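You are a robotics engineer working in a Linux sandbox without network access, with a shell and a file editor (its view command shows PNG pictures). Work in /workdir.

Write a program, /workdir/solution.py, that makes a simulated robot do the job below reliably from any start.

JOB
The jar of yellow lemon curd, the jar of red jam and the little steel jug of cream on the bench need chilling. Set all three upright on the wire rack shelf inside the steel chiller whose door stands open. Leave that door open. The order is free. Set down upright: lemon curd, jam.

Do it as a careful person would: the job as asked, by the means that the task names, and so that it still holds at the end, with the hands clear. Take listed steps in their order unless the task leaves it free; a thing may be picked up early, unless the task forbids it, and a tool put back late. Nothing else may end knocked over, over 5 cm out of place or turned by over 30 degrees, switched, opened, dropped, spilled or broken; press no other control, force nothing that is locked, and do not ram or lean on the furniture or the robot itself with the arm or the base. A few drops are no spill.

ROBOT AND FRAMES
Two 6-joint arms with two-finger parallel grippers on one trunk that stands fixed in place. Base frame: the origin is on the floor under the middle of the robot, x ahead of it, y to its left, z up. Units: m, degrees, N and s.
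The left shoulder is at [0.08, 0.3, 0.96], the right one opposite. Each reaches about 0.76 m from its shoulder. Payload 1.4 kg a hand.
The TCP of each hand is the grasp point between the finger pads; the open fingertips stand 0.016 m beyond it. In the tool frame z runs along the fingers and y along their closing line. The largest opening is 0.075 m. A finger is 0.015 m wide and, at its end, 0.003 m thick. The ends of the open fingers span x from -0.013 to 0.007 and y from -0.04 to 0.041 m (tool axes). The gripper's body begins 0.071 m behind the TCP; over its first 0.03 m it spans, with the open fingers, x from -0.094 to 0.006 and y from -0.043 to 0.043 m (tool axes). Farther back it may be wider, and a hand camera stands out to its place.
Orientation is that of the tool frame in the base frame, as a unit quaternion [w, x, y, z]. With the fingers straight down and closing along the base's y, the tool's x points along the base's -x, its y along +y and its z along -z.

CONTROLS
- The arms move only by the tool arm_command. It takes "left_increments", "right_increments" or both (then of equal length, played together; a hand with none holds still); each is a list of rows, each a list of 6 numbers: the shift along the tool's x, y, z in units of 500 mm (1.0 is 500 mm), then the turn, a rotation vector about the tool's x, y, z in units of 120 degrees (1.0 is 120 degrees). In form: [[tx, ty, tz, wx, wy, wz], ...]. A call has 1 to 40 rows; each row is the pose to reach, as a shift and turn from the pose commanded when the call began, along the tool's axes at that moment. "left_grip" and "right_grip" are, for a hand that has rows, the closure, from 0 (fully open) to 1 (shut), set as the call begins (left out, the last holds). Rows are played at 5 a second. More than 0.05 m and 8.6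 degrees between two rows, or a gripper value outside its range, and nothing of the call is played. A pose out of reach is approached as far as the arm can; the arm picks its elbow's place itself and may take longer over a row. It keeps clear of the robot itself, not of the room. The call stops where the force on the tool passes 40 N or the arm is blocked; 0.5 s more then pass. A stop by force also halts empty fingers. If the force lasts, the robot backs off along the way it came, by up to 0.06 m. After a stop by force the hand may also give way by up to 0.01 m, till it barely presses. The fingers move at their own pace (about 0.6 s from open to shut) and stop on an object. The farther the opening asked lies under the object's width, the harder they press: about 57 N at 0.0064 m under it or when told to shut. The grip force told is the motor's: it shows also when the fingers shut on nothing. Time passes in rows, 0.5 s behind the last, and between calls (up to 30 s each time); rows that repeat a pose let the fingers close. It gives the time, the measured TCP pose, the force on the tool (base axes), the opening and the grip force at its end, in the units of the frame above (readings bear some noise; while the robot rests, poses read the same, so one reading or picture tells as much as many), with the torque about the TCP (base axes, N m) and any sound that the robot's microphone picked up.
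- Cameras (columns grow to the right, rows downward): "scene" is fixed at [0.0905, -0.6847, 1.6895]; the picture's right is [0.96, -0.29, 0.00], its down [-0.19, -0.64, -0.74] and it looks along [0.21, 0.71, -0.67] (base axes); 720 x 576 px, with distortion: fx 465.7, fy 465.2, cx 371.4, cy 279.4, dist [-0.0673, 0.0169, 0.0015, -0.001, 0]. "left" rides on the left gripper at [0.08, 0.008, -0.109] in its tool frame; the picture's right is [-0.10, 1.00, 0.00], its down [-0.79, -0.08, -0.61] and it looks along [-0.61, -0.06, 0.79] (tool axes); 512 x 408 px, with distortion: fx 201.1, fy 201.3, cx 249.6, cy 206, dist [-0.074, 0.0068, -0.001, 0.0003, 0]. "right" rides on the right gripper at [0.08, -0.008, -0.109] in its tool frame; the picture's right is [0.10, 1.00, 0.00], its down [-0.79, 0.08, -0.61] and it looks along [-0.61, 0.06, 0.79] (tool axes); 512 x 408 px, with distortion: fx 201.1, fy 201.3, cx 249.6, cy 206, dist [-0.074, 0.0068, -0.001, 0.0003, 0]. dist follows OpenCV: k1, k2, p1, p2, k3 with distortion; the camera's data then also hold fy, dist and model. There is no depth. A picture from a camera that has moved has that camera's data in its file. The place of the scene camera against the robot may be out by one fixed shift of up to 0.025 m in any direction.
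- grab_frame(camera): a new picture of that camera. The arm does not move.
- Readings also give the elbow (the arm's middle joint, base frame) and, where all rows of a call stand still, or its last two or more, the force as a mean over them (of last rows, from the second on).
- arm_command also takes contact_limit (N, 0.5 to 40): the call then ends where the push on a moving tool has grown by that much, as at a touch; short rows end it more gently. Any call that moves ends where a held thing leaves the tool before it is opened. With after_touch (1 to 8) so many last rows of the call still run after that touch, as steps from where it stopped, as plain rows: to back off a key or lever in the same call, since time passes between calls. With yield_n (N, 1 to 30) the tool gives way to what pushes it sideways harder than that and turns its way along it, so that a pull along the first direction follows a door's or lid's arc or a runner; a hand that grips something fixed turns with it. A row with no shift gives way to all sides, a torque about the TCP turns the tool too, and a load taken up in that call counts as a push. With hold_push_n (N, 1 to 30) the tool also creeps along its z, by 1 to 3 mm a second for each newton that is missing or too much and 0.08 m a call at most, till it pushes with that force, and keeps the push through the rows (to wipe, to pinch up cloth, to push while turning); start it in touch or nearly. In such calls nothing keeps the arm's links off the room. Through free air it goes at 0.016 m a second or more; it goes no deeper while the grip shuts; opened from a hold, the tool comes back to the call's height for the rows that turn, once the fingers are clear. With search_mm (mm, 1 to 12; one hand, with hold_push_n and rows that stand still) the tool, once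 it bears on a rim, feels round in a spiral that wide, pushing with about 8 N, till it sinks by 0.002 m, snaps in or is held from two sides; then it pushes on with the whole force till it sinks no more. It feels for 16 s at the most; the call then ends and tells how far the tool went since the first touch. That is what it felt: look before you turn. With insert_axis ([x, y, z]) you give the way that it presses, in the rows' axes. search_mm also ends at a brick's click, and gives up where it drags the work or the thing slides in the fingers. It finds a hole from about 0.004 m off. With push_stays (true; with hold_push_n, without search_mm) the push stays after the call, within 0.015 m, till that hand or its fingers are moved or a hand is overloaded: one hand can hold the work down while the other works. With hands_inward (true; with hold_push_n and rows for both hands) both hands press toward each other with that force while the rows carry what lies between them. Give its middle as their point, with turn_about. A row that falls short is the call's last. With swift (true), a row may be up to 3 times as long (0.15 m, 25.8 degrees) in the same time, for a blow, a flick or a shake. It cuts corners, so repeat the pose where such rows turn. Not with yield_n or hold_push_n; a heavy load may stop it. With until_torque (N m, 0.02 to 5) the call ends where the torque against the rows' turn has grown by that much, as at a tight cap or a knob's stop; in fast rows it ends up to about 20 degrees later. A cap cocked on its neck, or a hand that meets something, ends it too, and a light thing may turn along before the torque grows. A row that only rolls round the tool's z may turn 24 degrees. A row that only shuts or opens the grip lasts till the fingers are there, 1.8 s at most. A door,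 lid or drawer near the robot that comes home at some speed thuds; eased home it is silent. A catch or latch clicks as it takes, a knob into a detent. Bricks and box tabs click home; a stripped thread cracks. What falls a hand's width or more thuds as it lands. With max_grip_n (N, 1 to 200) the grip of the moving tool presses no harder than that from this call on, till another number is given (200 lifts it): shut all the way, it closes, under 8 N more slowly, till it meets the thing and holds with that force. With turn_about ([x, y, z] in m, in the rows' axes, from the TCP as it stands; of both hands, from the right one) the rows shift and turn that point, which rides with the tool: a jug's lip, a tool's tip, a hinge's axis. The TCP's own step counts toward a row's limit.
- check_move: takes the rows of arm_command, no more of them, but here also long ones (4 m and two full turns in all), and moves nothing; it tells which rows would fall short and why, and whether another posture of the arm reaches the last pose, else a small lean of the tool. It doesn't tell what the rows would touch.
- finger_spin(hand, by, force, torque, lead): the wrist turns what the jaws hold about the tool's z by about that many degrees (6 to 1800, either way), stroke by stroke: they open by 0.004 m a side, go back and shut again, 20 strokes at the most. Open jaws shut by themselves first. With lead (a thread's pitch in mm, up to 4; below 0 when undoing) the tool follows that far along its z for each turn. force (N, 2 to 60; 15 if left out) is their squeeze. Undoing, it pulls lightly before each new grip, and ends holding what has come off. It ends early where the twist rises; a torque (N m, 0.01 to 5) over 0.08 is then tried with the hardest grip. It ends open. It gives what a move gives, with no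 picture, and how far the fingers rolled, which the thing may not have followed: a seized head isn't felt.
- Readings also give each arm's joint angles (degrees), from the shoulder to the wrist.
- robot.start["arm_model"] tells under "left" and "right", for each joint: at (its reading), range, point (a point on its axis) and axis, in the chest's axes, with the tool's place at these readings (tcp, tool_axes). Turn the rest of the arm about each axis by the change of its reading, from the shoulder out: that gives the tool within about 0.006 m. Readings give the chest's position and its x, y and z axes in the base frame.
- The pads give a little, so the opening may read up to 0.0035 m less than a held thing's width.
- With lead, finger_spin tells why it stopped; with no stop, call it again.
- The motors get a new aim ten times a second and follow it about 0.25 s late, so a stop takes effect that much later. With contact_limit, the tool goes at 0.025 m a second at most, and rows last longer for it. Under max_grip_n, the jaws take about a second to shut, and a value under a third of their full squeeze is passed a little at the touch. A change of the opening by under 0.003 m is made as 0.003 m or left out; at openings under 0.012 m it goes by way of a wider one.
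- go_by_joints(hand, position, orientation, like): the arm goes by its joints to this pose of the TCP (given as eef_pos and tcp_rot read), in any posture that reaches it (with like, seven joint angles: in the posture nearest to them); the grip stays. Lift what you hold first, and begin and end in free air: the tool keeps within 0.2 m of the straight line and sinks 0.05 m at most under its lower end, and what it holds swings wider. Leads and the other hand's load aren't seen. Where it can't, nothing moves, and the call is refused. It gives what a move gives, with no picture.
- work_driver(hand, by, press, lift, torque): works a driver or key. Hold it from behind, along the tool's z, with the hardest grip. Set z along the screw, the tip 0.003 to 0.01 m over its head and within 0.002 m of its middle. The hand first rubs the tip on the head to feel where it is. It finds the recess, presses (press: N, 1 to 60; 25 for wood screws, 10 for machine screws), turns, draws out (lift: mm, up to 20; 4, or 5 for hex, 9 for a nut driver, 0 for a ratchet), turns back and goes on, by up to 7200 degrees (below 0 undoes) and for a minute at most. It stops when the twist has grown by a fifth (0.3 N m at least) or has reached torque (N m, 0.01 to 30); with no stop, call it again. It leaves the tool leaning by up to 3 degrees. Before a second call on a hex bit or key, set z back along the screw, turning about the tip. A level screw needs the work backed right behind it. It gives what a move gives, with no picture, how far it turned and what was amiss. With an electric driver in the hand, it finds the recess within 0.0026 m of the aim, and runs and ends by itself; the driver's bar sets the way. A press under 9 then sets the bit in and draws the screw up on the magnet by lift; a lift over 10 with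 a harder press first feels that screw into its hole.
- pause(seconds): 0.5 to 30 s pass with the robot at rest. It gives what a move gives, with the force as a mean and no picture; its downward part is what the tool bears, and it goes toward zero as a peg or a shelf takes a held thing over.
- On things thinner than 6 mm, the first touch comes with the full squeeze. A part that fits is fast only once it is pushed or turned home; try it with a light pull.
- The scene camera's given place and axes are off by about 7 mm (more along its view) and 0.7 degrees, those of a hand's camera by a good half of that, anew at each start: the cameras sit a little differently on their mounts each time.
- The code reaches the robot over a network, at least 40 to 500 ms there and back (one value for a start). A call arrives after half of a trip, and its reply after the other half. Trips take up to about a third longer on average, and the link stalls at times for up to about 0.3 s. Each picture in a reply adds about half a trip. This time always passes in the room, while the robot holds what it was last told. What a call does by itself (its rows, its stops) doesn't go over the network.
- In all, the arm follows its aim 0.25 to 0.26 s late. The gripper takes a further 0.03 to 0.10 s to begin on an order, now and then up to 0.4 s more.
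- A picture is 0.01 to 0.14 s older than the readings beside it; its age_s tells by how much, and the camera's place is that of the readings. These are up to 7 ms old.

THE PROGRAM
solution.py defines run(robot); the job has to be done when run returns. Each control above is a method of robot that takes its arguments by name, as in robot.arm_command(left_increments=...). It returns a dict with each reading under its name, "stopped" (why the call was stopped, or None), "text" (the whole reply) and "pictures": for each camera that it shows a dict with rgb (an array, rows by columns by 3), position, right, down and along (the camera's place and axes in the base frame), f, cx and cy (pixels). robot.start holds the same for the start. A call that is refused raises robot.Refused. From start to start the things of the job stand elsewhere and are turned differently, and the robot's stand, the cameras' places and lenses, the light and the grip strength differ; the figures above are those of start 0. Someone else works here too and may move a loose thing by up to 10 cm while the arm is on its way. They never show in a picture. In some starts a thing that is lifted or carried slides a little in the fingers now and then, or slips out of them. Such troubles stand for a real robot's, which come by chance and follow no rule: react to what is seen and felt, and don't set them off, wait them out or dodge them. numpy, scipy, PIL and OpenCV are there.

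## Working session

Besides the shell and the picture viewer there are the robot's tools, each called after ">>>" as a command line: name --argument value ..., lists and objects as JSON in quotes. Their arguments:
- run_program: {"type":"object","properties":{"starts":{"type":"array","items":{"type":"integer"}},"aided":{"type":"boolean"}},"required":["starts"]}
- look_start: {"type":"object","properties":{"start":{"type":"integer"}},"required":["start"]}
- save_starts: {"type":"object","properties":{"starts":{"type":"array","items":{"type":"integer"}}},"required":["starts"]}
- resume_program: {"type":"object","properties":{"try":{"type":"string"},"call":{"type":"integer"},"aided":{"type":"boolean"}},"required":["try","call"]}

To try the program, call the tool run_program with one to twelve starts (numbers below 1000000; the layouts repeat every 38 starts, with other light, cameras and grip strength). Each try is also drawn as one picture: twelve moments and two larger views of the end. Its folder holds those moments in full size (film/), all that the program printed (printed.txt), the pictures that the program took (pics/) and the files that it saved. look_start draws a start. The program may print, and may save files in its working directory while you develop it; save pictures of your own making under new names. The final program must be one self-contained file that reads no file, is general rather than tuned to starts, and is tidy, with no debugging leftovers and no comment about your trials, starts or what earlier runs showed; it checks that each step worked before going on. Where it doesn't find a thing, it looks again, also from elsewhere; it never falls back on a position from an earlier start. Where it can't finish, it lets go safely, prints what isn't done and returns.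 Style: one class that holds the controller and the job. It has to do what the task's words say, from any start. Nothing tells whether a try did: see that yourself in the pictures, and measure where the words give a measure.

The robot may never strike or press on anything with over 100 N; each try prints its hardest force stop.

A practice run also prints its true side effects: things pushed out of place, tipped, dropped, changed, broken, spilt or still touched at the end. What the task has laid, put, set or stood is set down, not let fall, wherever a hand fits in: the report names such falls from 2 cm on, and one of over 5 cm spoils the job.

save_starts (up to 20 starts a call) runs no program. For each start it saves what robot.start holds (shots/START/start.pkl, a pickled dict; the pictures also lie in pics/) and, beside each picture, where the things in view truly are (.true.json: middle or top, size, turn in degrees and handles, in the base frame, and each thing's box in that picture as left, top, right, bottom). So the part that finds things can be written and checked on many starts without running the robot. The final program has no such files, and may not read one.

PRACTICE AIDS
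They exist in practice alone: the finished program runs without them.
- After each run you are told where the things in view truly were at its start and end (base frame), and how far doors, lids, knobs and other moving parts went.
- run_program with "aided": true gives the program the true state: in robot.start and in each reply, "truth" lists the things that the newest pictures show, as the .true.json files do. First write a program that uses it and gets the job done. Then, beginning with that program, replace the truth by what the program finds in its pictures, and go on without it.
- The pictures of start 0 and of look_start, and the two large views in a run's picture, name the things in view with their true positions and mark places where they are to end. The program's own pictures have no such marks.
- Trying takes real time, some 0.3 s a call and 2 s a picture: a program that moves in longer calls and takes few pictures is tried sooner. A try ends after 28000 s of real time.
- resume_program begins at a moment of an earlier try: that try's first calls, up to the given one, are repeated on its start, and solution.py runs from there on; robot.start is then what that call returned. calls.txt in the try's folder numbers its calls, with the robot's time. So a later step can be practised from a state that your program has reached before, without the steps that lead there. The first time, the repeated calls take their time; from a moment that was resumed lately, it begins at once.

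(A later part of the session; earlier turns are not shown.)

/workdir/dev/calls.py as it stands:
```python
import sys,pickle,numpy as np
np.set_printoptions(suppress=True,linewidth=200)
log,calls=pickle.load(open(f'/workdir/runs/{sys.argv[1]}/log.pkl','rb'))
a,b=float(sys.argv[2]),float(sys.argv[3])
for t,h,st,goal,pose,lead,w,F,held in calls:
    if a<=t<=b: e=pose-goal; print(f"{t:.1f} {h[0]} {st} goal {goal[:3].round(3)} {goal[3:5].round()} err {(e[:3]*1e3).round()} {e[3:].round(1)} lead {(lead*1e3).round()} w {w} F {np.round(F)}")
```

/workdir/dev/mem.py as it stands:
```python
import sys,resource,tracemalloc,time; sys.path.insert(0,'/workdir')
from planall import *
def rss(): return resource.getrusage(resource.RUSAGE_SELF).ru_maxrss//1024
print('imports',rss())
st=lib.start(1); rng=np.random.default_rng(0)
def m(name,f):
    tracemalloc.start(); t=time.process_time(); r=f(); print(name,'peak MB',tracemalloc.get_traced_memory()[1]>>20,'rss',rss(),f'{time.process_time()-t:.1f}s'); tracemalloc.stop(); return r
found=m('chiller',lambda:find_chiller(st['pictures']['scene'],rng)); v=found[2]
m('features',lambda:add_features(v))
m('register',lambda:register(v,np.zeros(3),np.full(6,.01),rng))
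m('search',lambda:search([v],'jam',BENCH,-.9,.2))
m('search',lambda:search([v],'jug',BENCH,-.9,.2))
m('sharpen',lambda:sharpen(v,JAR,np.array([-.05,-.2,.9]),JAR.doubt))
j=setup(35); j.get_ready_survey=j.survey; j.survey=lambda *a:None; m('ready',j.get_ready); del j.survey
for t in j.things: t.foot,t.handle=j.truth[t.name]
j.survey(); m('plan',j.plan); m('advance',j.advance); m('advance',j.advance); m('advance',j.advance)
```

```bash
cd /workdir && python dev/mem.py; for r in runs/03[0-9]_start79; do echo "$r $(grep -m1 -E '^(CLOSURE|PARAMS)' $r/solution.py)"; cat $r/printed.txt | cut -c1-200; echo; done
```

```text
imports 92
chiller peak MB 106 rss 232 2.8s
features peak MB 99 rss 249 0.4s
register peak MB 43 rss 249 0.4s
search peak MB 356 rss 567 1.2s
search peak MB 335 rss 567 0.9s
sharpen peak MB 22 rss 567 0.1s
ready peak MB 18 rss 567 1.6s
plan peak MB 1 rss 567 0.2s
advance peak MB 6 rss 567 2.8s
advance peak MB 146 rss 567 9.7s
advance peak MB 119 rss 567 9.2s
runs/030_start79 CLOSURE, FORCE = 1.0, None
move 214.0 [0.468, 0.0004, 0.9433] 0.0455 54.1 None [] None
move 215.0 [0.4668, 0.0003, 0.9448] 0.0455 54.5 None [] None
move 215.9 [0.4659, 0.0024, 0.955] 0.0455 54.7 None [] None
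move 216.9 [0.4582, 0.0029, 0.9743] 0.0455 54.6 None [] None
move 218.7 [0.4604, 0.0148, 1.0093] 0.0 42.3 stopped in row 4 (left hand): the held thing left the tool; the commanded pose is now the measured one [] None
end 220.2 [0.4603, 0.0148, 1.0093] 0.0 41.9 None [] ([0.525, 0.02, 0.92], 95)

runs/031_start79 CLOSURE, FORCE = 1.0, 12
move 215.6 [0.4681, 0.0003, 0.9435] 0.047 9.8 None [] None
move 216.6 [0.4669, 0.0013, 0.945] 0.0469 9.7 None [] None
move 217.5 [0.4667, 0.0023, 0.9556] 0.0469 9.8 None [] None
move 218.5 [0.4581, 0.0028, 0.9747] 0.0469 9.8 None [] None
move 219.9 [0.4581, 0.0174, 1.0018] 0.0469 9.7 None [] None
move 221.3 [0.4584, 0.047, 1.0228] 0.0469 9.5 None [] None
move 222.7 [0.4602, 0.0772, 1.0436] 0.0469 10.1 None [] None
move 224.1 [0.4598, 0.1076, 1.063] 0.0469 9.7 None [] None
end 225.7 [0.46, 0.108, 1.0628] 0.0469 9.9 None [] ([0.474, 0.106, 1.049], 1)

runs/032_start79 CLOSURE, FORCE = 1.0, None
move 216.1 [0.4677, 0.0005, 0.9431] 0.0454 54.9 None [] None
move 217.0 [0.4668, 0.0006, 0.9446] 0.0454 55.1 None [] None
move 218.0 [0.4652, 0.0021, 0.9555] 0.0454 55.1 None [] None
move 219.0 [0.4581, 0.0023, 0.9749] 0.0454 55.0 None [] None
move 220.4 [0.4586, 0.0176, 1.0012] 0.0454 54.8 None [] None
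move 221.8 [0.4586, 0.0469, 1.0227] 0.0454 55.4 None [] None
move 223.2 [0.4603, 0.0773, 1.0443] 0.0454 54.9 None [] None
move 224.5 [0.4601, 0.1079, 1.063] 0.0454 54.8 None [] None
end 226.1 [0.4601, 0.108, 1.0629] 0.0454 54.9 None [] ([0.473, 0.106, 1.049], 1)

runs/033_start79 CLOSURE, FORCE = 1.0, 25
move 215.2 [0.468, 0.0002, 0.9435] 0.0465 20.1 None [] None
move 216.7 [0.4672, 0.001, 0.9448] 0.0459 24.4 None [] None
move 217.6 [0.4659, 0.0023, 0.955] 0.0459 24.6 None [] None
move 218.6 [0.4583, 0.0024, 0.9741] 0.0459 24.6 None [] None
move 220.0 [0.4579, 0.0175, 1.0011] 0.0459 24.5 None [] None
move 222.7 [0.4597, 0.0471, 1.0287] 0.0134 0.1 stopped in row 4 (left hand): the held thing left the tool; the commanded pose is now the measured one [] None
end 224.3 [0.4593, 0.0467, 1.0288] 0.0 42.7 None [] ([0.544, 0.187, 0.92], 95)

runs/034_start79 CLOSURE, FORCE, WAIT, DEEPER = 1.0, 8, 0.5, 0
0.0468 6.3 ([0.483, 0.0, 0.93], 0, -18.0)
1 220.4 2.1 [0.4976, -0.0004, 0.9937] 0.0277 0.1 stopped in row 3 (left hand): the held thing left the tool;  []
([0.489, 0.0, 0.93], 0, -27.0)

runs/035_start79 CLOSURE, FORCE, WAIT, DEEPER = 1.0, 10, 0.8, 0.005
w 0.054 f 0.1 slip after 3.4s height 2-55 moved [-22.   2.] tilt 0 yaw -17.0 -22.0
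no slip in 54.39999999999998

runs/036_start79 CLOSURE, FORCE, WAIT, DEEPER = 1.0, 10, 0.8, 0.005
no slip 0.0466 8.2
no slip 0.0466 11.5
no slip 0.0461 6.6
no slip 0.0456 11.5
no slip 0.0461 7.3
w 0.0463 f 6.6 slip after 9.3s height 140-180 moved [ 30. -14.] tilt 95 yaw -21.0 -118.0

runs/037_start79 CLOSURE, FORCE, WAIT, DEEPER = 1.0, 10, 1.3, 0.005
w 0.0462 f 13.1 slip after 4.2s height 3-66 moved [24.  4.] tilt 0 yaw -17.0 -107.0
w 0.0472 f 11.8 slip after 3.1s height -0-62 moved [26.  6.] tilt 0 yaw -107.0 -66.0
..........w 0.0493 f 7.4 slip after 3.7s height 1-66 moved [-4.  8.] tilt 0 yaw -47.0 -46.0
...........

runs/038_start79 CLOSURE, FORCE, WAIT, DEEPER = 1.0, None, 1.3, 0.0
.....w 0.0454 f 55.0 slip after 5.4s height 54-80 moved [29. 42.] tilt 94 yaw -21.0 -92.0

runs/039_start79 CLOSURE, FORCE, WAIT, DEEPER = 1.0, 10, 2.1, 0.005
......w 0.0463 f 12.8 slip after 3.2s height 8-38 moved [-5.  3.] tilt 0 yaw -18.0 -24.0
..........w 0.0458 f 10.8 slip after 4.7s height 39-67 moved [-5. -4.] tilt 0 yaw -21.0 -31.0
....w 0.0458 f 10.4 slip after 6.4s height 70-97 moved [ 40. -63.] tilt 95 yaw -22.0 83.0
```

```bash
cd /workdir && ls -d runs/017* runs/016* runs/018*; tail -12 runs/017*/printed.txt | cut -c1-200; for r in runs/022_start1 runs/022_start4 runs/024_start1; do grep -B2 "slipped" $r/printed.txt | cut -c1-200; done; grep -B1 slipped runs/042_start82/printed.txt runs/042_start103/printed.txt runs/029_start79/printed.txt | cut -c1-200; python dev/calls.py 043_start92 58 71; sed -n 165,175p runs/029_start79/calls.txt | cut -c1-200
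```

```text
runs/016_start1
runs/016_start10
runs/016_start2
runs/016_start4
runs/016_start5
runs/016_start7
runs/016_start8
runs/016_start9
runs/017_start1
runs/018_start1
 look survey left True [ 22.  -5. -13.]
 look survey right True [14. -4. -8.]
PLAN t=20 lemon curd left risk 0.01 grip [-0.07  -0.17   1.006  0.     2.   ] -> [0.072 0.125 1.167 0.    2.   ]
5 calls 1 stops
146 close jam (11 -5 0)  
167 TEXT put stopped in row 4 (left hand): the held thing left the tool; the comman [-0.068 -0.462  1.133] []
Starting over: the jam slipped out of the fingers.
228 TEXT put stopped in row 5 (left hand): the held thing left the tool; the comman [-0.063 -0.466  1.126] []
Starting over: the jam slipped out of the fingers.
274 TEXT pick stopped in row 3 (left hand): the held thing left the tool; the comman [-0.089 -0.356  0.98 ] []
Starting over: the jug slipped out of the fingers.
--
Starting over: the left arm was stopped in row 4 (left hand): the arm was blocked; the commanded pose is now the measured one.
528 TEXT put stopped in row 4 (left hand): the held thing left the tool; the comman [-0.073 -0.414  1.111] []
Starting over: the jam slipped out of the fingers.
195 TEXT shift  [-0.178  0.086  1.014] ["left hand ou(row 1: the arm would meet the robot's body; short by 0.007 "]
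226 TEXT pick stopped in row 4 (left hand): the held thing left the tool; the comman [-0.062  0.127  1.085] []
Starting over: the lemon curd slipped out of the fingers.
281 TEXT pick stopped in row 4 (left hand): the held thing left the tool; the comman [-0.06   0.122  1.088] []
Starting over: the lemon curd slipped out of the fingers.
80 TEXT pick stopped in row 4 (left hand): the held thing left the tool; the comman [-0.043 -0.454  1.089] []
trouble the jam slipped out of the fingers
runs/042_start82/printed.txt-150 TEXT put and): the held thing left the tool; the comma (-64 -444 1036) []
runs/042_start82/printed.txt:Trouble: the jam slipped out of the fingers.
--
runs/042_start82/printed.txt-197 TEXT put and): the held thing left the tool; the comma (-65 -432 1035) []
runs/042_start82/printed.txt:Trouble: the jam slipped out of the fingers.
--
runs/042_start103/printed.txt-369 TEXT pick 2 (right hand): the held thing left the tool; (-37 -393 959) []
runs/042_start103/printed.txt:Trouble: the jug slipped out of the fingers.
--
runs/042_start103/printed.txt-424 TEXT pick 2 (right hand): the held thing left the tool; (-38 -397 959) []
runs/042_start103/printed.txt:Trouble: the jug slipped out of the fingers.
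--
runs/042_start103/printed.txt-507 PLAN jug r 0.59 TIPS(-35 -403) h-6 p29 -> RELAY (-407) h18
runs/042_start103/printed.txt:Trouble: the jug slipped out of the fingers.
--
runs/042_start103/printed.txt-590 TEXT pick 2 (right hand): the held thing left the tool; (-38 -406 959) []
runs/042_start103/printed.txt:Trouble: the jug slipped out of the fingers.
--
runs/042_start103/printed.txt-646 TEXT pick 2 (right hand): the held thing left the tool; (-39 -410 958) []
runs/042_start103/printed.txt:Trouble: the jug slipped out of the fingers.
--
runs/029_start79/printed.txt-220 TEXT put 4 (left hand): the held thing left the tool;  (-118 -317 990) []
runs/029_start79/printed.txt:Trouble: the jug slipped out of the fingers.
58.8 l approach goal [-0.062  0.043  1.003] [0. 2.] err [ 1.  1. -0.] [ 0.  -0.2 -0.1] lead [2. 1. 3.] w 0.0749 F [-6. -3.  1.]
61.5 l pick goal [-0.062  0.043  1.018] [0. 2.] err [  0.   0. -14.] [ 0.2  1.6 -1.2] lead [1. 0. 1.] w 0.063 F [ 1.  1. -4.]
62.4 l pick goal [-0.062  0.043  1.018] [0. 2.] err [ -2.  -0. -14.] [ 0.1  2.4 -1.4] lead [-13.  -0.   0.] w 0.063 F [ 1.  0. -6.]
63.2 l pick goal [-0.062  0.043  1.018] [0. 2.] err [ -2.  -2. -13.] [-0.   2.6 -1.5] lead [-27.  -1.   1.] w 0.063 F [ 3.  3. -6.]
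64.0 l pick goal [-0.062  0.043  1.018] [0. 2.] err [ -3.  -2. -12.] [-0.1  2.3 -1.3] lead [-40.  -0.   1.] w 0.063 F [ 3.  1. -7.]
64.8 l pick goal [-0.062  0.043  1.018] [0. 2.] err [-1. -2. -5.] [ 0.   0.9 -0.6] lead [-53.   0.   1.] w 0.063 F [ 2.  1. -8.]
65.6 l pick goal [-0.062  0.043  1.018] [0. 2.] err [-1.  0. -1.] [ 0.3 -0.3  0. ] lead [-59.   2.   1.] w 0.063 F [ 2.  1. -6.]
66.5 l pick goal [-0.062  0.043  1.028] [0. 2.] err [ 0.  0. -4.] [ 0.  -0.   0.1] lead [-59.   1.   2.] w 0.063 F [ 0.  1. -8.]
68.1 l put goal [-0.081  0.063  1.036] [4. 2.] err [2. 1. 9.] [-0.6 -0.9  0.5] lead [-63.   1.   2.] w 0.063 F [ 3.  1. -7.]
68.9 l put goal [-0.073  0.076  1.057] [6. 2.] err [-1. -2. -4.] [-0.   0.6  0.1] lead [-54.   1.   1.] w 0.063 F [-3. -3. -8.]
70.4 l put goal [-0.071  0.089  1.083] [4. 2.] err [ 4.  4. 33.] [ 0.6 -5.5  2.6] lead [-58.   3.   1.] w 0.0 F [1. 0. 2.]
165 178.8 s go_by_joints
166 179.5 s arm_command
167 181.1 s arm_command
168 182.1 s arm_command
169 183.1 s arm_command
170 184.1 s arm_command
171 185.1 s arm_command
172 186.1 s arm_command
173 187.1 s arm_command
174 188.1 s arm_command
175 189.0 s arm_command
```

```bash
cd /workdir && python dev/calls.py 043_start94 50 115 | cut -c1-150;  python dev/calls.py 043_start94 195 240 | cut -c1-150; grep -n "" runs/043_start94/calls.txt | sed -n '160,185p' | cut -c1-150
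```

```text
50.4 l approach goal [-0.126 -0.001  1.007] [-0.  6.] err [-3.  0. -9.] [-0.1  0.9  0.1] lead [3. 1. 0.] w 0.0751 F [ 1.  0. -1.]
51.7 l approach goal [-0.111 -0.     1.003] [0. 6.] err [0. 1. 2.] [ 0.4 -0.4  0.1] lead [-6.  1.  2.] w 0.0751 F [-2. -1.  2.]
53.2 l approach goal [-0.099  0.     1.005] [0. 6.] err [ 0. -0. -1.] [0.1 0.1 0. ] lead [-4. -0.  2.] w 0.0751 F [-3. -1.  2.]
54.2 l approach goal [-0.088 -0.     1.004] [0. 6.] err [-0. -1. -0.] [-0.2  0.  -0.1] lead [-5.  0.  2.] w 0.0751 F [-6. -1. -1.]
56.0 l approach goal [-0.07  -0.001  1.002] [-0.  6.] err [-0.  1.  0.] [-0.1 -0.   0. ] lead [-5.  1.  2.] w 0.0751 F [-4. -1.  1.]
57.2 l approach goal [-0.053 -0.     1.002] [0. 6.] err [ 1. -0. -1.] [-0.1 -0.   0. ] lead [-5.  0.  3.] w 0.0751 F [-4. -0.  0.]
59.9 l pick goal [-0.053 -0.     1.016] [0. 6.] err [ -1.   0. -14.] [0.1 2.2 0.1] lead [-5.  1.  2.] w 0.0628 F [ 1. -1. -5.]
60.7 l pick goal [-0.053 -0.     1.016] [0. 6.] err [ -3.   0. -13.] [-0.1  2.4 -0. ] lead [-19.   1.   1.] w 0.0628 F [ 2. -1. -3.]
61.5 l pick goal [-0.053 -0.     1.016] [0. 6.] err [ -5.  -0. -12.] [-0.3  2.8  0.1] lead [-32.   1.   0.] w 0.0628 F [ 1. -0. -7.]
62.4 l pick goal [-0.053 -0.     1.016] [0. 6.] err [ -5.   0. -12.] [-0.2  2.7  0.1] lead [-45.   2.   1.] w 0.0628 F [ 0. -0. -5.]
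63.2 l pick goal [-0.053 -0.     1.016] [0. 6.] err [-2.  0. -2.] [0.3 0.3 0.2] lead [-57.   2.   2.] w 0.0628 F [ 0.  0. -6.]
64.0 l pick goal [-0.053 -0.     1.026] [0. 6.] err [ 1.  1. -2.] [ 0.3 -0.2  0.1] lead [-60.   2.   3.] w 0.0628 F [ -0.  -0. -12.]
65.8 l put goal [-0.075  0.009  1.032] [-2.  5.] err [ 5. -1. 14.] [-0.3 -1.6 -0.8] lead [-62.   1.   2.] w 0.0628 F [ 5. -2. -4.]
66.7 l put goal [-0.075  0.036  1.043] [3. 4.] err [-0. -3. -4.] [-0.5  0.4  0.1] lead [-47.   1.  -0.] w 0.0628 F [ 6.  2. -4.]
67.5 l put goal [-0.075  0.063  1.055] [8. 4.] err [ -4.  -0. -11.] [-0.1  1.4  0.4] lead [-51.   4.  -0.] w 0.0628 F [-3.  0. -9.]
68.4 l put goal [-0.073  0.081  1.076] [7. 3.] err [2. 3. 3.] [ 1.1 -0.2 -0.5] lead [-63.   5.   0.] w 0.0628 F [ 0. -0. -9.]
69.3 l put goal [-0.07   0.094  1.101] [5. 3.] err [ 1. -1. -1.] [ 0.1 -0.2 -1.6] lead [-60.   1.  -1.] w 0.0628 F [ -4.  -2. -10.]
70.2 l put goal [-0.068  0.106  1.128] [3. 3.] err [ 1. -3.  8.] [-0.5 -1.1 -0.9] lead [-61.   1.  -2.] w 0.0628 F [ -5.  -4. -10.]
71.0 l put goal [-0.065  0.117  1.156] [1. 2.] err [ 1. -0. -1.] [-0.1 -0.4 -0.8] lead [-53.   2.  -1.] w 0.0628 F [ -4.  -3. -11.]
71.9 l put goal [-0.063  0.125  1.176] [0. 2.] err [ 1. -1.  1.] [-0.  -0.2 -0.3] lead [-54.   2.  -2.] w 0.0626 F [-3. -2. -9.]
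73.2 l put goal [-0.063  0.125  1.178] [0. 2.] err [ 0. -2. -1.] [-0.   0.6 -0.7] lead [-53.   2.  -3.] w 0.0625 F [-3. -3. -9.]
74.0 l put goal [-0.063  0.125  1.178] [0. 2.] err [-0.  0.  1.] [-0.3  0.1 -0.1] lead [-54.   3.  -4.] w 0.0625 F [-0. -2. -4.]
74.9 l put goal [-0.045  0.125  1.178] [-0.  2.] err [-2.  1. -7.] [ 0.1  0.8 -0.1] lead [-54.   3.  -4.] w 0.0625 F [ -7.  -2. -11.]
75.7 l put goal [-0.028  0.125  1.178] [-0.  2.] err [-0. -0. -1.] [-0.1 -0.   0.5] lead [-61.   3.  -3.] w 0.0625 F [ -7.  -2. -11.]
76.6 l put goal [-0.01   0.125  1.178] [-0.  2.] err [ 0.  1. -1.] [-0.1  0.2  0.3] lead [-61.   3.  -2.] w 0.0625 F [-7. -1. -9.]
77.4 l put goal [0.007 0.125 1.178] [-0.  2.] err [-1.  0. -2.] [0.3 0.4 0.2] lead [-62.   3.  -3.] w 0.0625 F [-6. -0. -8.]
78.3 l put goal [0.025 0.125 1.178] [-0.  2.] err [-0.  0. -2.] [0.1 0.1 0.3] lead [-64.   3.  -3.] w 0.0625 F [ -8.  -2. -11.]
79.1 l put goal [0.043 0.125 1.178] [-0.  2.] err [1. 2. 2.] [-0.1 -0.4  0.4] lead [-66.   3.  -3.] w 0.0625 F [ -9.  -2. -10.]
80.0 l put goal [0.06  0.125 1.178] [-0.  2.] err [ 1. -1.  2.] [-0.1 -0.4  0.4] lead [-64.   1.  -4.] w 0.0625 F [ -8.  -2. -10.]
80.8 l put goal [0.072 0.125 1.178] [0. 2.] err [-0.  1. -1.] [ 0.3 -0.1 -0.1] lead [-62.   2.  -4.] w 0.0625 F [-8. -1. -9.]
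81.7 l set_down goal [0.072 0.126 1.17 ] [0. 2.] err [0. 0. 8.] [ 0.  -0.5  0.2] lead [-63.   1.  -4.] w 0.0625 F [ 2.  0. -3.]
82.5 l set_down goal [0.072 0.125 1.163] [0. 2.] err [1. 1. 5.] [ 0.  -1.2  0.2] lead [-55.   1.  -4.] w 0.0625 F [-1. -0. -4.]
83.3 l set_down goal [0.072 0.125 1.16 ] [0. 2.] err [2. 0. 8.] [ 0.1 -1.6  0.4] lead [-50.   0.  -4.] w 0.0625 F [6. 2. 1.]
84.2 l set_down goal [0.072 0.125 1.16 ] [0. 2.] err [1. 0. 7.] [-0.1 -1.5  0.4] lead [-30.   0.  -2.] w 0.0625 F [3. 2. 2.]
85.0 l set_down goal [0.072 0.125 1.16 ] [0. 2.] err [1. 0. 7.] [ 0.1 -1.4  0.2] lead [-18.   0.   0.] w 0.0625 F [ 1.  1. -0.]
85.8 l set_down goal [0.072 0.125 1.16 ] [0. 2.] err [1. 1. 6.] [ 0.  -0.9  0.1] lead [-6.  0.  2.] w 0.0625 F [-1.  0.  1.]
86.6 l set_down goal [0.072 0.125 1.166] [0. 2.] err [ 1.  1. -0.] [ 0.1 -0.4  0. ] lead [-6.  0.  2.] w 0.0625 F [-5. -1. -3.]
89.4 l withdraw goal [0.064 0.126 1.17 ] [0. 1.] err [ 5.  1. -1.] [0.2 0.2 0. ] lead [-2. -0.  2.] w 0.0745 F [9. 2. 3.]
90.5 l withdraw goal [0.055 0.126 1.171] [0. 1.] err [ 0. -1.  2.] [ 0.2 -0.   0. ] lead [-4. -1. -4.] w 0.0745 F [4. 1. 2.]
91.5 l withdraw goal [0.046 0.126 1.171] [0. 1.] err [-0. -0. -1.] [-0.2  0.2 -0.4] lead [-2. -0. -4.] w 0.0745 F [5. 0. 2.]
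92.5 l withdraw goal [0.037 0.126 1.172] [0. 1.] err [ 1. -1. -1.] [-0.1 -0.1 -0.2] lead [-3. -0. -3.] w 0.0745 F [5. 0. 2.]
93.5 l withdraw goal [0.028 0.126 1.173] [0. 1.] err [-1.  0.  2.] [-0.  -0.3 -0. ] lead [-3.  1. -4.] w 0.0745 F [7. 1. 2.]
94.5 l withdraw goal [0.005 0.125 1.175] [0. 1.] err [ 0. -0.  3.] [ 0.1 -0.6  0.5] lead [-2.  1. -3.] w 0.0745 F [3. 1. 3.]
95.5 l withdraw goal [-0.018  0.125  1.176] [0. 2.] err [0. 0. 0.] [-0.1  0.1 -0. ] lead [ 2.  0. -4.] w 0.0745 F [6. 1. 2.]
96.5 l withdraw goal [-0.04   0.125  1.177] [0. 2.] err [-1.  0.  2.] [ 0.1 -0.3 -0.1] lead [ 2.  0. -4.] w 0.0745 F [ 4. -0.  2.]
97.5 l withdraw goal [-0.063  0.125  1.178] [0. 2.] err [-1.  0.  0.] [-0.2 -0.   0.2] lead [ 4.  0. -3.] w 0.0745 F [4. 0. 1.]
103.6 l shift goal [-0.088  0.042  1.17 ] [6. 3.] err [-1. -0. -3.] [-0.1  0.7  0.2] lead [ 4. -0. -2.] w 0.0745 F [ 1.  1. -0.]
105.0 l shift goal [-0.123 -0.035  1.154] [6. 9.] err [-0.  0.  5.] [ 0.2 -0.7 -0.3] lead [ 1.  0. -2.] w 0.0745 F [3. 1. 2.]
106.4 l shift goal [-0.167 -0.1    1.111] [-9. 15.] err [-1.  0. -1.] [0.2 0.5 0.2] lead [ 6. -0. -1.] w 0.0745 F [2. 1. 4.]
107.8 l shift goal [-0.198 -0.166  1.065] [-16.  21.] err [-3.  1. -3.] [-0.6  0.3  0. ] lead [ 5. -0.  0.] w 0.0745 F [2. 2. 3.]
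109.5 l shift goal [-0.19  -0.233  1.011] [ 0. 25.] err [-0.  1. -3.] [ 0.   0.1 -0.3] lead [ 1. -0.  2.] w 0.0745 F [-1.  6. -4.]
196.9 l pick goal [-0.086 -0.11   0.952] [-42.  17.] err [ -2.   1. -10.] [ 0.3  1.  -0.6] lead [ 2. -1.  1.] w 0.0457 F [-2. -2. -4.]
197.7 l pick goal [-0.086 -0.11   0.952] [-42.  17.] err [-3.  1. -6.] [ 0.1  1.2 -0.8] lead [-8. -1. -0.] w 0.0457 F [ 0.  0. -5.]
198.7 l pick goal [-0.086 -0.11   0.952] [-42.  17.] err [-2. -1. -2.] [-0.1  0.5 -0.4] lead [-15.   1.   0.] w 0.0457 F [-3.  1. -4.]
199.7 l pick goal [-0.086 -0.11   0.962] [-42.  17.] err [ 1. -0.  2.] [-0.  -0.4  0.3] lead [-17.   3.   0.] w 0.0457 F [ 0. -0. -4.]
201.8 l put goal [-0.082 -0.096  0.987] [-37.  16.] err [-0. -1. -1.] [-0.8 -0.3  0.2] lead [-15.   2.   0.] w 0.0457 F [-4. -0. -4.]
203.4 l put goal [-0.077 -0.075  1.   ] [-32.  16.] err [ 0. -0.  0.] [-0.1  0.3  0.2] lead [-15.   4.  -1.] w 0.0457 F [-1. -0. -7.]
204.8 l put goal [-0.071 -0.051  1.009] [-26.  15.] err [-0.  1. -1.] [0.1 0.3 0. ] lead [-15.   4.  -1.] w 0.0457 F [ 0. -1. -5.]
206.2 l put goal [-0.069 -0.034  1.025] [-20.  15.] err [ 0.  1. -1.] [ 0.2 -0.3  0.4] lead [-16.   4.  -1.] w 0.0457 F [-0. -0. -6.]
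207.6 l put goal [-0.072 -0.021  1.047] [-14.  15.] err [ 0.  2. -0.] [0.1 0.1 0.3] lead [-17.   3.  -1.] w 0.0457 F [ 0.  0. -4.]
208.8 l put goal [-0.071 -0.014  1.07 ] [-9. 14.] err [ 1.  2. -0.] [-0.1  0.4  0. ] lead [-17.   1.  -1.] w 0.0457 F [-0.  1. -4.]
210.0 l put goal [-0.069 -0.007  1.092] [-5. 14.] err [ 0. -0. -1.] [ 0.2 -0.1  0.5] lead [-17.  -0.  -2.] w 0.0457 F [ 1.  0. -3.]
211.2 l put goal [-0.068  0.     1.114] [ 0. 14.] err [0. 1. 2.] [-0.2 -0.2 -0.2] lead [-18.   0.  -2.] w 0.0457 F [-2.  0. -5.]
212.8 l put goal [-0.068  0.     1.114] [ 0. 14.] err [ 0. -1.  1.] [ 0.1  0.  -0.4] lead [-16.  -1.  -2.] w 0.0457 F [-1.  0. -6.]
214.0 l put goal [-0.05  -0.001  1.115] [ 0. 14.] err [-4. -0. -1.] [ 0.   0.6 -0.1] lead [-15.   0.  -2.] w 0.0457 F [-4.  0. -3.]
215.2 l put goal [-0.033 -0.001  1.115] [ 0. 14.] err [-0. -1.  1.] [ 0.1  0.2 -0. ] lead [-17.   0.   2.] w 0.0457 F [-4. -0. -4.]
216.4 l put goal [-0.015 -0.001  1.115] [ 0. 14.] err [-0. -1. -1.] [ 0.1 -0.2  0.1] lead [-17.   1.   2.] w 0.0457 F [-6.  0. -5.]
217.6 l put goal [ 0.002 -0.001  1.115] [ 0. 14.] err [ 0. -0.  1.] [ 0.2 -0.4 -0. ] lead [-17.   2.   2.] w 0.0457 F [-5. -0. -3.]
218.8 l put goal [ 0.02  -0.     1.115] [ 0. 14.] err [1. 0. 2.] [-0.2 -0.1 -0. ] lead [-17.   2.   2.] w 0.0457 F [-8. -1. -6.]
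220.0 l put goal [ 0.038 -0.     1.115] [ 0. 14.] err [-0. -0. -1.] [ 0.   0.  -0.1] lead [-15.   2.   2.] w 0.0457 F [-10.  -0.  -5.]
221.2 l put goal [ 0.055 -0.     1.115] [ 0. 14.] err [1. 0. 3.] [-0.1 -0.6 -0.2] lead [-16.   2.   2.] w 0.0457 F [-5. -0. -3.]
222.3 l put goal [0.067 0.    1.114] [ 0. 14.] err [1. 0. 1.] [-0.1 -0.  -0.1] lead [-12.   1.   2.] w 0.0457 F [-5.  0. -4.]
223.3 l set_down goal [0.067 0.    1.108] [-0. 14.] err [ 1. -0.  5.] [-0.  -0.3 -0. ] lead [-11.   1.   1.] w 0.0457 F [ 1. -0.  1.]
224.3 l set_down goal [0.067 0.    1.1  ] [-0. 14.] err [0. 0. 0.] [-0.2  0.1  0.3] lead [-6.  1.  2.] w 0.0457 F [ 2. -0.  1.]
225.1 l set_down goal [0.067 0.    1.096] [ 0. 14.] err [2. 0. 4.] [ 0.1 -0.8  0.1] lead [-5.  1.  2.] w 0.0457 F [ 3. -0.  3.]
225.9 l set_down goal [0.067 0.    1.096] [ 0. 14.] err [2. 0. 3.] [-0.1 -0.8  0.1] lead [-1.  1.  2.] w 0.0457 F [ 2. -0.  2.]
226.7 l set_down goal [0.067 0.    1.096] [ 0. 14.] err [2. 0. 3.] [-0.  -0.8  0. ] lead [-1.  1.  2.] w 0.0457 F [-2. -0. -1.]
227.6 l set_down goal [0.067 0.    1.096] [ 0. 14.] err [1. 0. 3.] [ 0.  -0.5 -0.1] lead [-1.  1.  2.] w 0.0457 F [1. 0. 1.]
228.4 l set_down goal [0.067 0.    1.1  ] [ 0. 14.] err [1. 0. 0.] [ 0.  -0.2 -0.1] lead [-1.  1.  2.] w 0.0457 F [-4. -0. -3.]
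231.2 l withdraw goal [0.059 0.    1.103] [ 0. 14.] err [ 5.  0. -4.] [ 0.   0.5 -0. ] lead [1. 0. 2.] w 0.0749 F [ 7. -0.  1.]
232.3 l withdraw goal [0.05  0.    1.103] [ 0. 14.] err [-1. -0.  1.] [-0.  -0.3 -0.1] lead [-2.  0. -4.] w 0.0749 F [ 6. -1.  3.]
233.3 l withdraw goal [0.041 0.    1.104] [ 0. 14.] err [-0.  0. -2.] [-0.1  0.2 -0. ] lead [-1.  1. -3.] w 0.0749 F [ 5. -0.  1.]
234.3 l withdraw goal [0.032 0.    1.105] [ 0. 14.] err [1. 0. 3.] [-0.1 -0.4 -0. ] lead [-3.  1. -3.] w 0.0749 F [ 7. -0.  3.]
235.3 l withdraw goal [0.023 0.    1.106] [ 0. 14.] err [-0.  1. -0.] [-0.  -0.1 -0.1] lead [ 0.  1. -3.] w 0.0749 F [ 1. -0. -0.]
236.3 l withdraw goal [-0.     0.001  1.108] [ 0. 14.] err [ 0. -0.  3.] [-0.1 -0.5  0. ] lead [-0. -0. -3.] w 0.0749 F [6. 0. 2.]
237.3 l withdraw goal [-0.023  0.001  1.11 ] [ 0. 14.] err [-0.  0. -0.] [0.3 0.1 0.1] lead [ 2. -0. -2.] w 0.0749 F [4. 0. 1.]
238.3 l withdraw goal [-0.045  0.     1.112] [ 0. 14.] err [ 1. -0.  2.] [-0.1  0.  -0. ] lead [ 2. -0. -2.] w 0.0749 F [3. 1. 1.]
239.3 l withdraw goal [-0.068  0.     1.114] [ 0. 14.] err [-0. -0. -0.] [-0.2 -0.  -0.1] lead [ 4. -1. -3.] w 0.0749 F [ 4. -0.  1.]
160:160 189.3 s arm_command
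161:161 189.4 s grab_frame
162:162 191.1 s arm_command
163:163 192.3 s arm_command
164:164 195.9 s arm_command
165:165 196.9 s arm_command
166:166 197.7 s arm_command
167:167 198.7 s arm_command
168:168 199.7 s arm_command
169:169 201.8 s arm_command
170:170 203.4 s arm_command
171:171 204.8 s arm_command
172:172 206.2 s arm_command
173:173 207.6 s arm_command
174:174 208.8 s arm_command
175:175 210.0 s arm_command
176:176 211.2 s arm_command
177:177 211.3 s grab_frame
178:178 212.8 s arm_command
179:179 214.0 s arm_command
180:180 215.2 s arm_command
181:181 216.4 s arm_command
182:182 217.6 s arm_command
183:183 218.8 s arm_command
184:184 220.0 s arm_command
185:185 221.2 s arm_command
```

```bash
cd /workdir
tail -2 runs/022_start1/calls.txt; head -5 runs/039_start79/calls.txt; grep -n -i -m3 "resum\|repeat" runs/039_start79/calls.txt; sed -n 195,215p runs/039_start79/calls.txt; echo 'def run(robot): robot.pause(seconds=0.5)' > solution.py
```

```text
502 752.5 s arm_command
503 753.8 s arm_command
1 2.8 s arm_command
2 4.0 s arm_command
3 5.0 s arm_command
4 6.0 s arm_command
5 7.8 s arm_command
195 212.4 s arm_command
196 215.1 s pause
197 215.2 s grab_frame
198 215.3 s grab_frame
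199 216.1 s arm_command
200 216.9 s arm_command
201 220.3 s arm_command
202 221.7 s arm_command
203 223.3 s arm_command
204 224.1 s arm_command
205 225.1 s arm_command
206 226.2 s arm_command
207 227.2 s arm_command
208 228.6 s arm_command
209 230.4 s arm_command
210 231.6 s arm_command
211 232.4 s arm_command
212 232.4 s grab_frame
213 234.3 s arm_command
214 236.3 s arm_command
215 237.0 s arm_command
```

>>> resume_program --try "022_start1" --call 503 --aided true

```text
start 1: the program ran to its end; ended at 755 s after 1 calls; force stops 0; side effects: none; picture: runs/044_start1/film.png
truly, at the start (base frame, m): little milk jug middle [0.508, -0.013, 0.93], turned 41.0 degrees; lemon curd jar middle [0.51, 0.17, 0.957], turned 59.0 degrees; strawberry jam jar middle [0.544, -0.117, 0.957], turned 165.0 degrees; small dough roll tray middle [0.5, -0.293, 0.906], turned -90.0 degrees; right dough roll middle [0.5, -0.343, 0.92], turned 90.0 degrees; left dough roll middle [0.5, -0.243, 0.92], turned 90.0 degrees; spare lids drawer middle [0.624, 0.33, 0.711], slid to 0.0 (shut 0.0, open 0.42); blast chiller door middle [0.296, 0.569, 1.105], turned to 90.0 degrees (shut 0.0, open 100.0); dough prover door middle [0.598, -0.251, 1.106], turned to 0.0 degrees (shut 0.0, open 100.0); water jug middle [0.536, -0.597, 0.965], turned -130.0 degrees; prover water dish middle [0.69, -0.34, 0.968], turned 90.0 degrees; bulk cupboard left door middle [0.478, -0.208, 0.501], turned to 0.0 degrees (shut 0.0, open 100.0)
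truly, at the end (base frame, m): little milk jug middle [0.667, 0.214, 1.09], turned 23.0 degrees; lemon curd jar middle [0.658, 0.456, 1.117], turned 60.0 degrees; strawberry jam jar middle [0.657, 0.337, 1.117], turned 156.0 degrees; blast chiller door middle [0.296, 0.569, 1.105], turned to 90.0 degrees (shut 0.0, open 100.0); left dough roll middle [0.5, -0.243, 0.92], turned 90.0 degrees; small dough roll tray middle [0.5, -0.293, 0.906], turned -90.0 degrees; right dough roll middle [0.5, -0.343, 0.92], turned 90.0 degrees; dough prover door middle [0.598, -0.251, 1.106], turned to 0.0 degrees (shut 0.0, open 100.0)
truly, parts that move: spare lids drawer slides from 0 (shut) to 420 (open) mm: 0 at the start, 0 to 0 on the way, 0 at the end; blast chiller door turns from 0 (shut) to 100 (open) degrees: 90 at the start, 90 to 90 on the way, 90 at the end; dough prover door turns from 0 (shut) to 100 (open) degrees: 0 at the start, 0 to 0 on the way, 0 at the end; bulk cupboard left door turns from 0 (shut) to 100 (open) degrees: 0 at the start, 0 to 0 on the way, 0 at the end; blast chiller switch turns from 0 (shut) to 24 (open) degrees: 0 at the start, 0 to 0 on the way, 0 at the end; mint leaves drawer slides from 0 (shut) to 115 (open) mm: 0 at the start, 0 to 0 on the way, 0 at the end; dough prover switch turns from 0 (shut) to 24 (open) degrees: 0 at the start, 0 to 0 on the way, 0 at the end
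```

```bash
cd /workdir && cat > /tmp/exp_j.py <<'E'
import numpy as np
from scipy.spatial.transform import Rotation
UNDER, WAIT, DEEPER, LOWER, TRIALS = PARAMS
class X:
    def __init__(s,robot):
        s.robot=robot; s.r=robot.start; s.aim=s.read(); s.R=s.aim[1]
    def read(s): return np.array(s.r['left_eef_pos']),Rotation.from_quat(np.roll(s.r['left_tcp_rot'],-1)).as_matrix()
    def go(s,p,step=.01,**k):
        (q,Q),(a,A)=s.read(),s.aim; d=p-q; rv=Rotation.from_matrix(Q.T@s.R).as_rotvec(degrees=True)
        n=int(np.linalg.norm(d)/step)+1 if not k else 4
        s.r=s.robot.arm_command(left_increments=[list(np.r_[d@A/.5,rv/120]*(i+1)/n) for i in range(n)],**k)
        s.aim=s.read() if s.r['stopped'] else (a+d,A@Rotation.from_rotvec(rv,degrees=True).as_matrix())
        return s.r['stopped']
    def grip(s,c,f=200): s.r=s.robot.arm_command(left_increments=[[0]*6]*5,left_grip=c,max_grip_n=f); return s.wf()
    def wf(s): return s.r['left_gripper_width'],s.r['left_grip_force']
    def jug(s):
        t=[x for x in s.robot.grab_frame(camera='left')['truth'] if 'milk' in x['name']] or [x for x in s.robot.grab_frame(camera='scene')['truth'] if 'milk' in x['name']]
        t=t[0]; a=np.radians(t['yaw']); return np.array(t['centre'])-.0095*np.array([np.cos(a),np.sin(a),0]),t['tilt'],t['yaw']
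def run(robot):
    np.set_printoptions(precision=3,suppress=True)
    x=X(robot); robot.pause(seconds=WAIT); c,tilt,yaw=x.jug(); off=x.read()[0]-c+[DEEPER,0,-LOWER]; home=x.read()[0]+[.04,0,-LOWER]; fresh=True
    for trial in range(TRIALS):
        if fresh:
            c,tilt,yaw=x.jug(); p=c+off
            if trial: x.grip(0); x.go(np.r_[p[0]-.06,x.read()[0][1:]]); x.go(p-[.06,0,0]); x.go(p-[.05,0,0]); x.go(p-[.03,0,0])
            x.go(p); x.go(p)
        else: x.grip(0); p=x.read()[0]
        a=x.grip(1,15); b=x.grip(1-(a[0]-UNDER)/.075); fresh=False
        if trial<3: print(a,b)
        way=[p+[0,0,.03]]+[home+[0,0,z] for z in [.05,.08,.11,.14,.17,.02,0,0]]
        for q in way:
            before=x.read()[0]
            if x.go(q) or x.wf()[1]<2: break
        else: print(f".{x.wf()[1]:.0f}",end=""); continue
        at=x.read()[0]; wf=x.wf(); st=x.r['stopped']; robot.pause(seconds=.7); c,tilt,yaw2=x.jug(); fresh=True
        print(f'\n{b} {wf} {bool(st)} height {(before[2]-p[2])*1e3:.0f}-{(at[2]-p[2])*1e3:.0f} moved',((c+off-at)[:2]*1e3).round(),'tilt',tilt,'yaw',yaw,yaw2)
        if tilt>20: return
E
sed 's/= PARAMS/= 0.001, 0.6, 0.005, 0.0, 40/' /tmp/exp_j.py > solution.py
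```

```text
(no output)
```

>>> resume_program --try "029_start79" --call 195 --aided true

```text
start 79: the program crashed; ended at 639 s after 262 calls; force stops 0; side effects: spilled 12 ml or g; little jug was dropped, not set down; something was spilt; picture: runs/045_start79/film.png
truly, at the start (base frame, m): little milk jug middle [0.483, 0.0, 0.93], turned -17.0 degrees; blast chiller shelf top [0.75, 0.34, 1.06], turned 90.0 degrees; lemon curd jar middle [0.502, 0.183, 0.957], turned -21.0 degrees; strawberry jam jar middle [0.543, -0.113, 0.957], turned 164.0 degrees; small dough roll tray middle [0.5, -0.275, 0.906], turned -90.0 degrees; right dough roll middle [0.5, -0.325, 0.92], turned 90.0 degrees; left dough roll middle [0.5, -0.225, 0.92], turned 90.0 degrees; spare lids drawer middle [0.624, 0.33, 0.711], slid to 0.0 (shut 0.0, open 0.42); dough prover door middle [0.598, -0.251, 1.106], turned to 0.0 degrees (shut 0.0, open 100.0); prover water dish middle [0.69, -0.34, 0.968], turned 90.0 degrees; water jug middle [0.536, -0.597, 0.965], turned -130.0 degrees; bulk cupboard left door middle [0.478, -0.208, 0.501], turned to 0.0 degrees (shut 0.0, open 100.0)
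truly, at the end (base frame, m): little milk jug middle [0.523, 0.018, 0.93], turned -67.0 degrees; blast chiller shelf top [0.75, 0.34, 1.06], turned 90.0 degrees; lemon curd jar middle [0.653, 0.213, 1.117], turned -20.0 degrees; strawberry jam jar middle [0.654, 0.468, 1.117], turned 163.0 degrees; left dough roll middle [0.5, -0.225, 0.92], turned 90.0 degrees; dough prover door middle [0.598, -0.251, 1.106], turned to -0.0 degrees (shut 0.0, open 100.0); small dough roll tray middle [0.5, -0.275, 0.906], turned -90.0 degrees; right dough roll middle [0.5, -0.325, 0.92], turned 90.0 degrees; blast chiller switch middle [0.575, 0.17, 1.346], turned to 0.0 degrees (shut 0.0, open 24.0); prover water dish middle [0.69, -0.34, 0.968], turned 90.0 degrees
truly, parts that move: spare lids drawer slides from 0 (shut) to 420 (open) mm: 0 at the start, 0 to 0 on the way, 0 at the end; dough prover door turns from 0 (shut) to 100 (open) degrees: 0 at the start, 0 to 0 on the way, -0 at the end; bulk cupboard left door turns from 0 (shut) to 100 (open) degrees: 0 at the start, 0 to 0 on the way, 0 at the end; blast chiller switch turns from 0 (shut) to 24 (open) degrees: 0 at the start, 0 to 0 on the way, 0 at the end
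(0.0463, 15.2) (0.0463, 11.2)
.9(0.0454, 14.4) (0.0455, 11.9)
.12(0.0454, 15.3) (0.0456, 6.7)
.4.11.11
(0.0455, 11.5) (0.0442, 52.8) True height 5-5 moved [-3.  1.] tilt 0 yaw -17.0 -22.0
.12.11.12.13.12.10
(0.0456, 10.9) (0.0461, 0.1) False height -3-7 moved [-2.  1.] tilt 0 yaw -22.0 -23.0
.11
(0.0454, 12.0) (0.0433, 0.2) True height 8-59 moved [-1. -4.] tilt 0 yaw -23.0 -17.0
.9
(0.0455, 11.7) (0.0444, 6.2) True height 33-11 moved [-2.  2.] tilt 0 yaw -17.0 -22.0
.9
(0.0455, 11.2) (0.0441, 51.2) True height 167-103 moved [-2.  3.] tilt 3 yaw -22.0 -22.0
Traceback (most recent call last):
  File "solution.py", line 28, in run
    a=x.grip(1,15); b=x.grip(1-(a[0]-UNDER)/.075); fresh=False
                      ~~~~~~^^^^^^^^^^^^^^^^^^^^^
  File "solution.py", line 14, in grip
    def grip(s,c,f=200): s.r=s.robot.arm_command(left_increments=[[0]*6]*5,left_grip=c,max_grip_n=f); return s.wf()
                             ~~~~~~~~~~~~~~~~~~~^^^^^^^^^^^^^^^^^^^^^^^^^^^^^^^^^^^^^^^^^^^^^^^^^^^^
Refused: 1.0133333333333334 is not a number from 0 to 1
```

```bash
cd /workdir && sed -i "s/{bool(st)} height/{st and st[:90]} height/; s/if tilt>20: return/if tilt>20 or (st and wf[1]>2 and at[2]-p[2]>.02): return/; s/\[.05,.08,.11,.14,.17,.02,0,0\]/[.05,.08,.11,.14,.17,.04,.01,0,0]/" /tmp/exp_j.py && sed 's/= PARAMS/= 0.0015, 0.9, 0.005, 0.0, 40/' /tmp/exp_j.py > solution.py
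```

```text
(no output)
```

>>> resume_program --try "029_start79" --call 195 --aided true

```text
start 79: the program ran to its end; ended at 290 s after 53 calls; force stops 0; side effects: little jug tipped; spilled 38 ml or g; little jug was dropped, not set down; something was spilt; picture: runs/046_start79/film.png
truly, at the start (base frame, m): little milk jug middle [0.483, 0.0, 0.93], turned -17.0 degrees; blast chiller shelf top [0.75, 0.34, 1.06], turned 90.0 degrees; lemon curd jar middle [0.502, 0.183, 0.957], turned -21.0 degrees; strawberry jam jar middle [0.543, -0.113, 0.957], turned 164.0 degrees; small dough roll tray middle [0.5, -0.275, 0.906], turned -90.0 degrees; right dough roll middle [0.5, -0.325, 0.92], turned 90.0 degrees; left dough roll middle [0.5, -0.225, 0.92], turned 90.0 degrees; spare lids drawer middle [0.624, 0.33, 0.711], slid to 0.0 (shut 0.0, open 0.42); dough prover door middle [0.598, -0.251, 1.106], turned to 0.0 degrees (shut 0.0, open 100.0); prover water dish middle [0.69, -0.34, 0.968], turned 90.0 degrees; water jug middle [0.536, -0.597, 0.965], turned -130.0 degrees; bulk cupboard left door middle [0.478, -0.208, 0.501], turned to 0.0 degrees (shut 0.0, open 100.0)
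truly, at the end (base frame, m): blast chiller shelf top [0.75, 0.34, 1.06], turned 90.0 degrees; lemon curd jar middle [0.653, 0.213, 1.117], turned -20.0 degrees; strawberry jam jar middle [0.654, 0.468, 1.117], turned 163.0 degrees; left dough roll middle [0.5, -0.225, 0.92], turned 90.0 degrees; dough prover door middle [0.598, -0.251, 1.106], turned to -0.0 degrees (shut 0.0, open 100.0); small dough roll tray middle [0.5, -0.275, 0.906], turned -90.0 degrees; right dough roll middle [0.5, -0.325, 0.92], turned 90.0 degrees; blast chiller switch middle [0.575, 0.17, 1.346], turned to 0.0 degrees (shut 0.0, open 24.0); prover water dish middle [0.69, -0.34, 0.968], turned 90.0 degrees
truly, parts that move: spare lids drawer slides from 0 (shut) to 420 (open) mm: 0 at the start, 0 to 0 on the way, 0 at the end; dough prover door turns from 0 (shut) to 100 (open) degrees: 0 at the start, 0 to 0 on the way, -0 at the end; bulk cupboard left door turns from 0 (shut) to 100 (open) degrees: 0 at the start, 0 to 0 on the way, 0 at the end; blast chiller switch turns from 0 (shut) to 24 (open) degrees: 0 at the start, 0 to 0 on the way, 0 at the end
(0.0463, 15.5) (0.0463, 15.4)
.15(0.0458, 14.8) (0.0458, 15.4)

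(0.0458, 15.4) (0.0442, 0.0) stopped in row 4 (left hand): the held thing left the tool; the commanded pose is now the  height 10-58 moved [5. 3.] tilt 0 yaw -17.0 -26.0
(0.0463, 15.0) (0.0463, 15.7)
.16
(0.0456, 12.5) (0.0434, 0.0) stopped in row 3 (left hand): the held thing left the tool; the commanded pose is now the  height 80-105 moved [-573. -460.] tilt 95 yaw -26.0 111.0
```

```bash
cd /workdir && python - <<'E'
s=open('/tmp/exp_j.py').read()
s=s[:s.index('def run')].replace('UNDER, WAIT, DEEPER, LOWER, TRIALS = PARAMS','HEIGHT = PARAMS')+'''
def run(robot):
    np.set_printoptions(precision=3,suppress=True)
    x=X(robot); c,tilt,yaw=x.jug(); p=x.read()[0]+[.005,0,0]; x.go(p); a=x.grip(1,10)
    for q in (p+[0,0,.03],p+[.02,0,HEIGHT],p+[.02,0,HEIGHT]):
        if x.go(q): print('slip'); break
    c,tilt,yaw=x.jug(); print(c,tilt); x.grip(0); robot.pause(seconds=1); print(x.jug())
'''
open('/tmp/exp_k.py','w').write(s)
E
sed 's/= PARAMS/= 0.075/' /tmp/exp_k.py > solution.py
```

```text
(no output)
```

>>> resume_program --try "029_start79" --call 195 --aided true

```text
start 79: the program ran to its end; ended at 224 s after 10 calls; force stops 0; side effects: little jug was dropped, not set down; something was spilt; picture: runs/047_start79/film.png
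truly, at the start (base frame, m): little milk jug middle [0.483, 0.0, 0.93], turned -17.0 degrees; blast chiller shelf top [0.75, 0.34, 1.06], turned 90.0 degrees; lemon curd jar middle [0.502, 0.183, 0.957], turned -21.0 degrees; strawberry jam jar middle [0.543, -0.113, 0.957], turned 164.0 degrees; small dough roll tray middle [0.5, -0.275, 0.906], turned -90.0 degrees; right dough roll middle [0.5, -0.325, 0.92], turned 90.0 degrees; left dough roll middle [0.5, -0.225, 0.92], turned 90.0 degrees; spare lids drawer middle [0.624, 0.33, 0.711], slid to 0.0 (shut 0.0, open 0.42); dough prover door middle [0.598, -0.251, 1.106], turned to 0.0 degrees (shut 0.0, open 100.0); prover water dish middle [0.69, -0.34, 0.968], turned 90.0 degrees; water jug middle [0.536, -0.597, 0.965], turned -130.0 degrees; bulk cupboard left door middle [0.478, -0.208, 0.501], turned to 0.0 degrees (shut 0.0, open 100.0)
truly, at the end (base frame, m): little milk jug middle [0.498, 0.008, 0.93], turned -49.0 degrees; blast chiller shelf top [0.75, 0.34, 1.06], turned 90.0 degrees; lemon curd jar middle [0.653, 0.213, 1.117], turned -20.0 degrees; strawberry jam jar middle [0.654, 0.468, 1.117], turned 163.0 degrees; left dough roll middle [0.5, -0.225, 0.92], turned 90.0 degrees; dough prover door middle [0.598, -0.251, 1.106], turned to 0.0 degrees (shut 0.0, open 100.0); small dough roll tray middle [0.5, -0.275, 0.906], turned -90.0 degrees; right dough roll middle [0.5, -0.325, 0.92], turned 90.0 degrees; blast chiller switch middle [0.575, 0.17, 1.346], turned to 0.0 degrees (shut 0.0, open 24.0); prover water dish middle [0.69, -0.34, 0.968], turned 90.0 degrees
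truly, parts that move: spare lids drawer slides from 0 (shut) to 420 (open) mm: 0 at the start, 0 to 0 on the way, 0 at the end; dough prover door turns from 0 (shut) to 100 (open) degrees: 0 at the start, 0 to 0 on the way, 0 at the end; bulk cupboard left door turns from 0 (shut) to 100 (open) degrees: 0 at the start, 0 to 0 on the way, 0 at the end; blast chiller switch turns from 0 (shut) to 24 (open) degrees: 0 at the start, 0 to 0 on the way, 0 at the end
[ 0.494 -0.     1.005] 1
(array([0.492, 0.015, 0.93 ]), 0, -49.0)
```

```bash
cd /workdir && sed 's/= PARAMS/= 0.15/' /tmp/exp_k.py > solution.py
```

```text
(no output)
```

>>> resume_program --try "029_start79" --call 195 --aided true

```text
start 79: the program ran to its end; ended at 226 s after 10 calls; force stops 0; side effects: little jug tipped; spilled 38 ml or g; little jug was dropped, not set down; something was spilt; picture: runs/048_start79/film.png
truly, at the start (base frame, m): little milk jug middle [0.483, 0.0, 0.93], turned -17.0 degrees; blast chiller shelf top [0.75, 0.34, 1.06], turned 90.0 degrees; lemon curd jar middle [0.502, 0.183, 0.957], turned -21.0 degrees; strawberry jam jar middle [0.543, -0.113, 0.957], turned 164.0 degrees; small dough roll tray middle [0.5, -0.275, 0.906], turned -90.0 degrees; right dough roll middle [0.5, -0.325, 0.92], turned 90.0 degrees; left dough roll middle [0.5, -0.225, 0.92], turned 90.0 degrees; spare lids drawer middle [0.624, 0.33, 0.711], slid to 0.0 (shut 0.0, open 0.42); dough prover door middle [0.598, -0.251, 1.106], turned to 0.0 degrees (shut 0.0, open 100.0); prover water dish middle [0.69, -0.34, 0.968], turned 90.0 degrees; water jug middle [0.536, -0.597, 0.965], turned -130.0 degrees; bulk cupboard left door middle [0.478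, -0.208, 0.501], turned to 0.0 degrees (shut 0.0, open 100.0)
truly, at the end (base frame, m): little milk jug middle [0.416, 0.06, 0.02], turned -99.0 degrees; blast chiller shelf top [0.75, 0.34, 1.06], turned 90.0 degrees; lemon curd jar middle [0.653, 0.213, 1.117], turned -20.0 degrees; strawberry jam jar middle [0.654, 0.468, 1.117], turned 163.0 degrees; dough prover door middle [0.598, -0.251, 1.106], turned to -0.0 degrees (shut 0.0, open 100.0); left dough roll middle [0.5, -0.225, 0.92], turned 90.0 degrees; blast chiller switch middle [0.575, 0.17, 1.346], turned to 0.0 degrees (shut 0.0, open 24.0); right dough roll middle [0.5, -0.325, 0.92], turned 90.0 degrees; small dough roll tray middle [0.5, -0.275, 0.906], turned -90.0 degrees; prover water dish middle [0.69, -0.34, 0.968], turned 90.0 degrees
truly, parts that move: spare lids drawer slides from 0 (shut) to 420 (open) mm: 0 at the start, 0 to 0 on the way, 0 at the end; dough prover door turns from 0 (shut) to 100 (open) degrees: 0 at the start, 0 to 0 on the way, -0 at the end; bulk cupboard left door turns from 0 (shut) to 100 (open) degrees: 0 at the start, 0 to 0 on the way, 0 at the end; blast chiller switch turns from 0 (shut) to 24 (open) degrees: 0 at the start, 0 to 0 on the way, 0 at the end
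[ 0.495 -0.001  1.083] 1
(array([0.417, 0.069, 0.02 ]), 95, -99.0)
```

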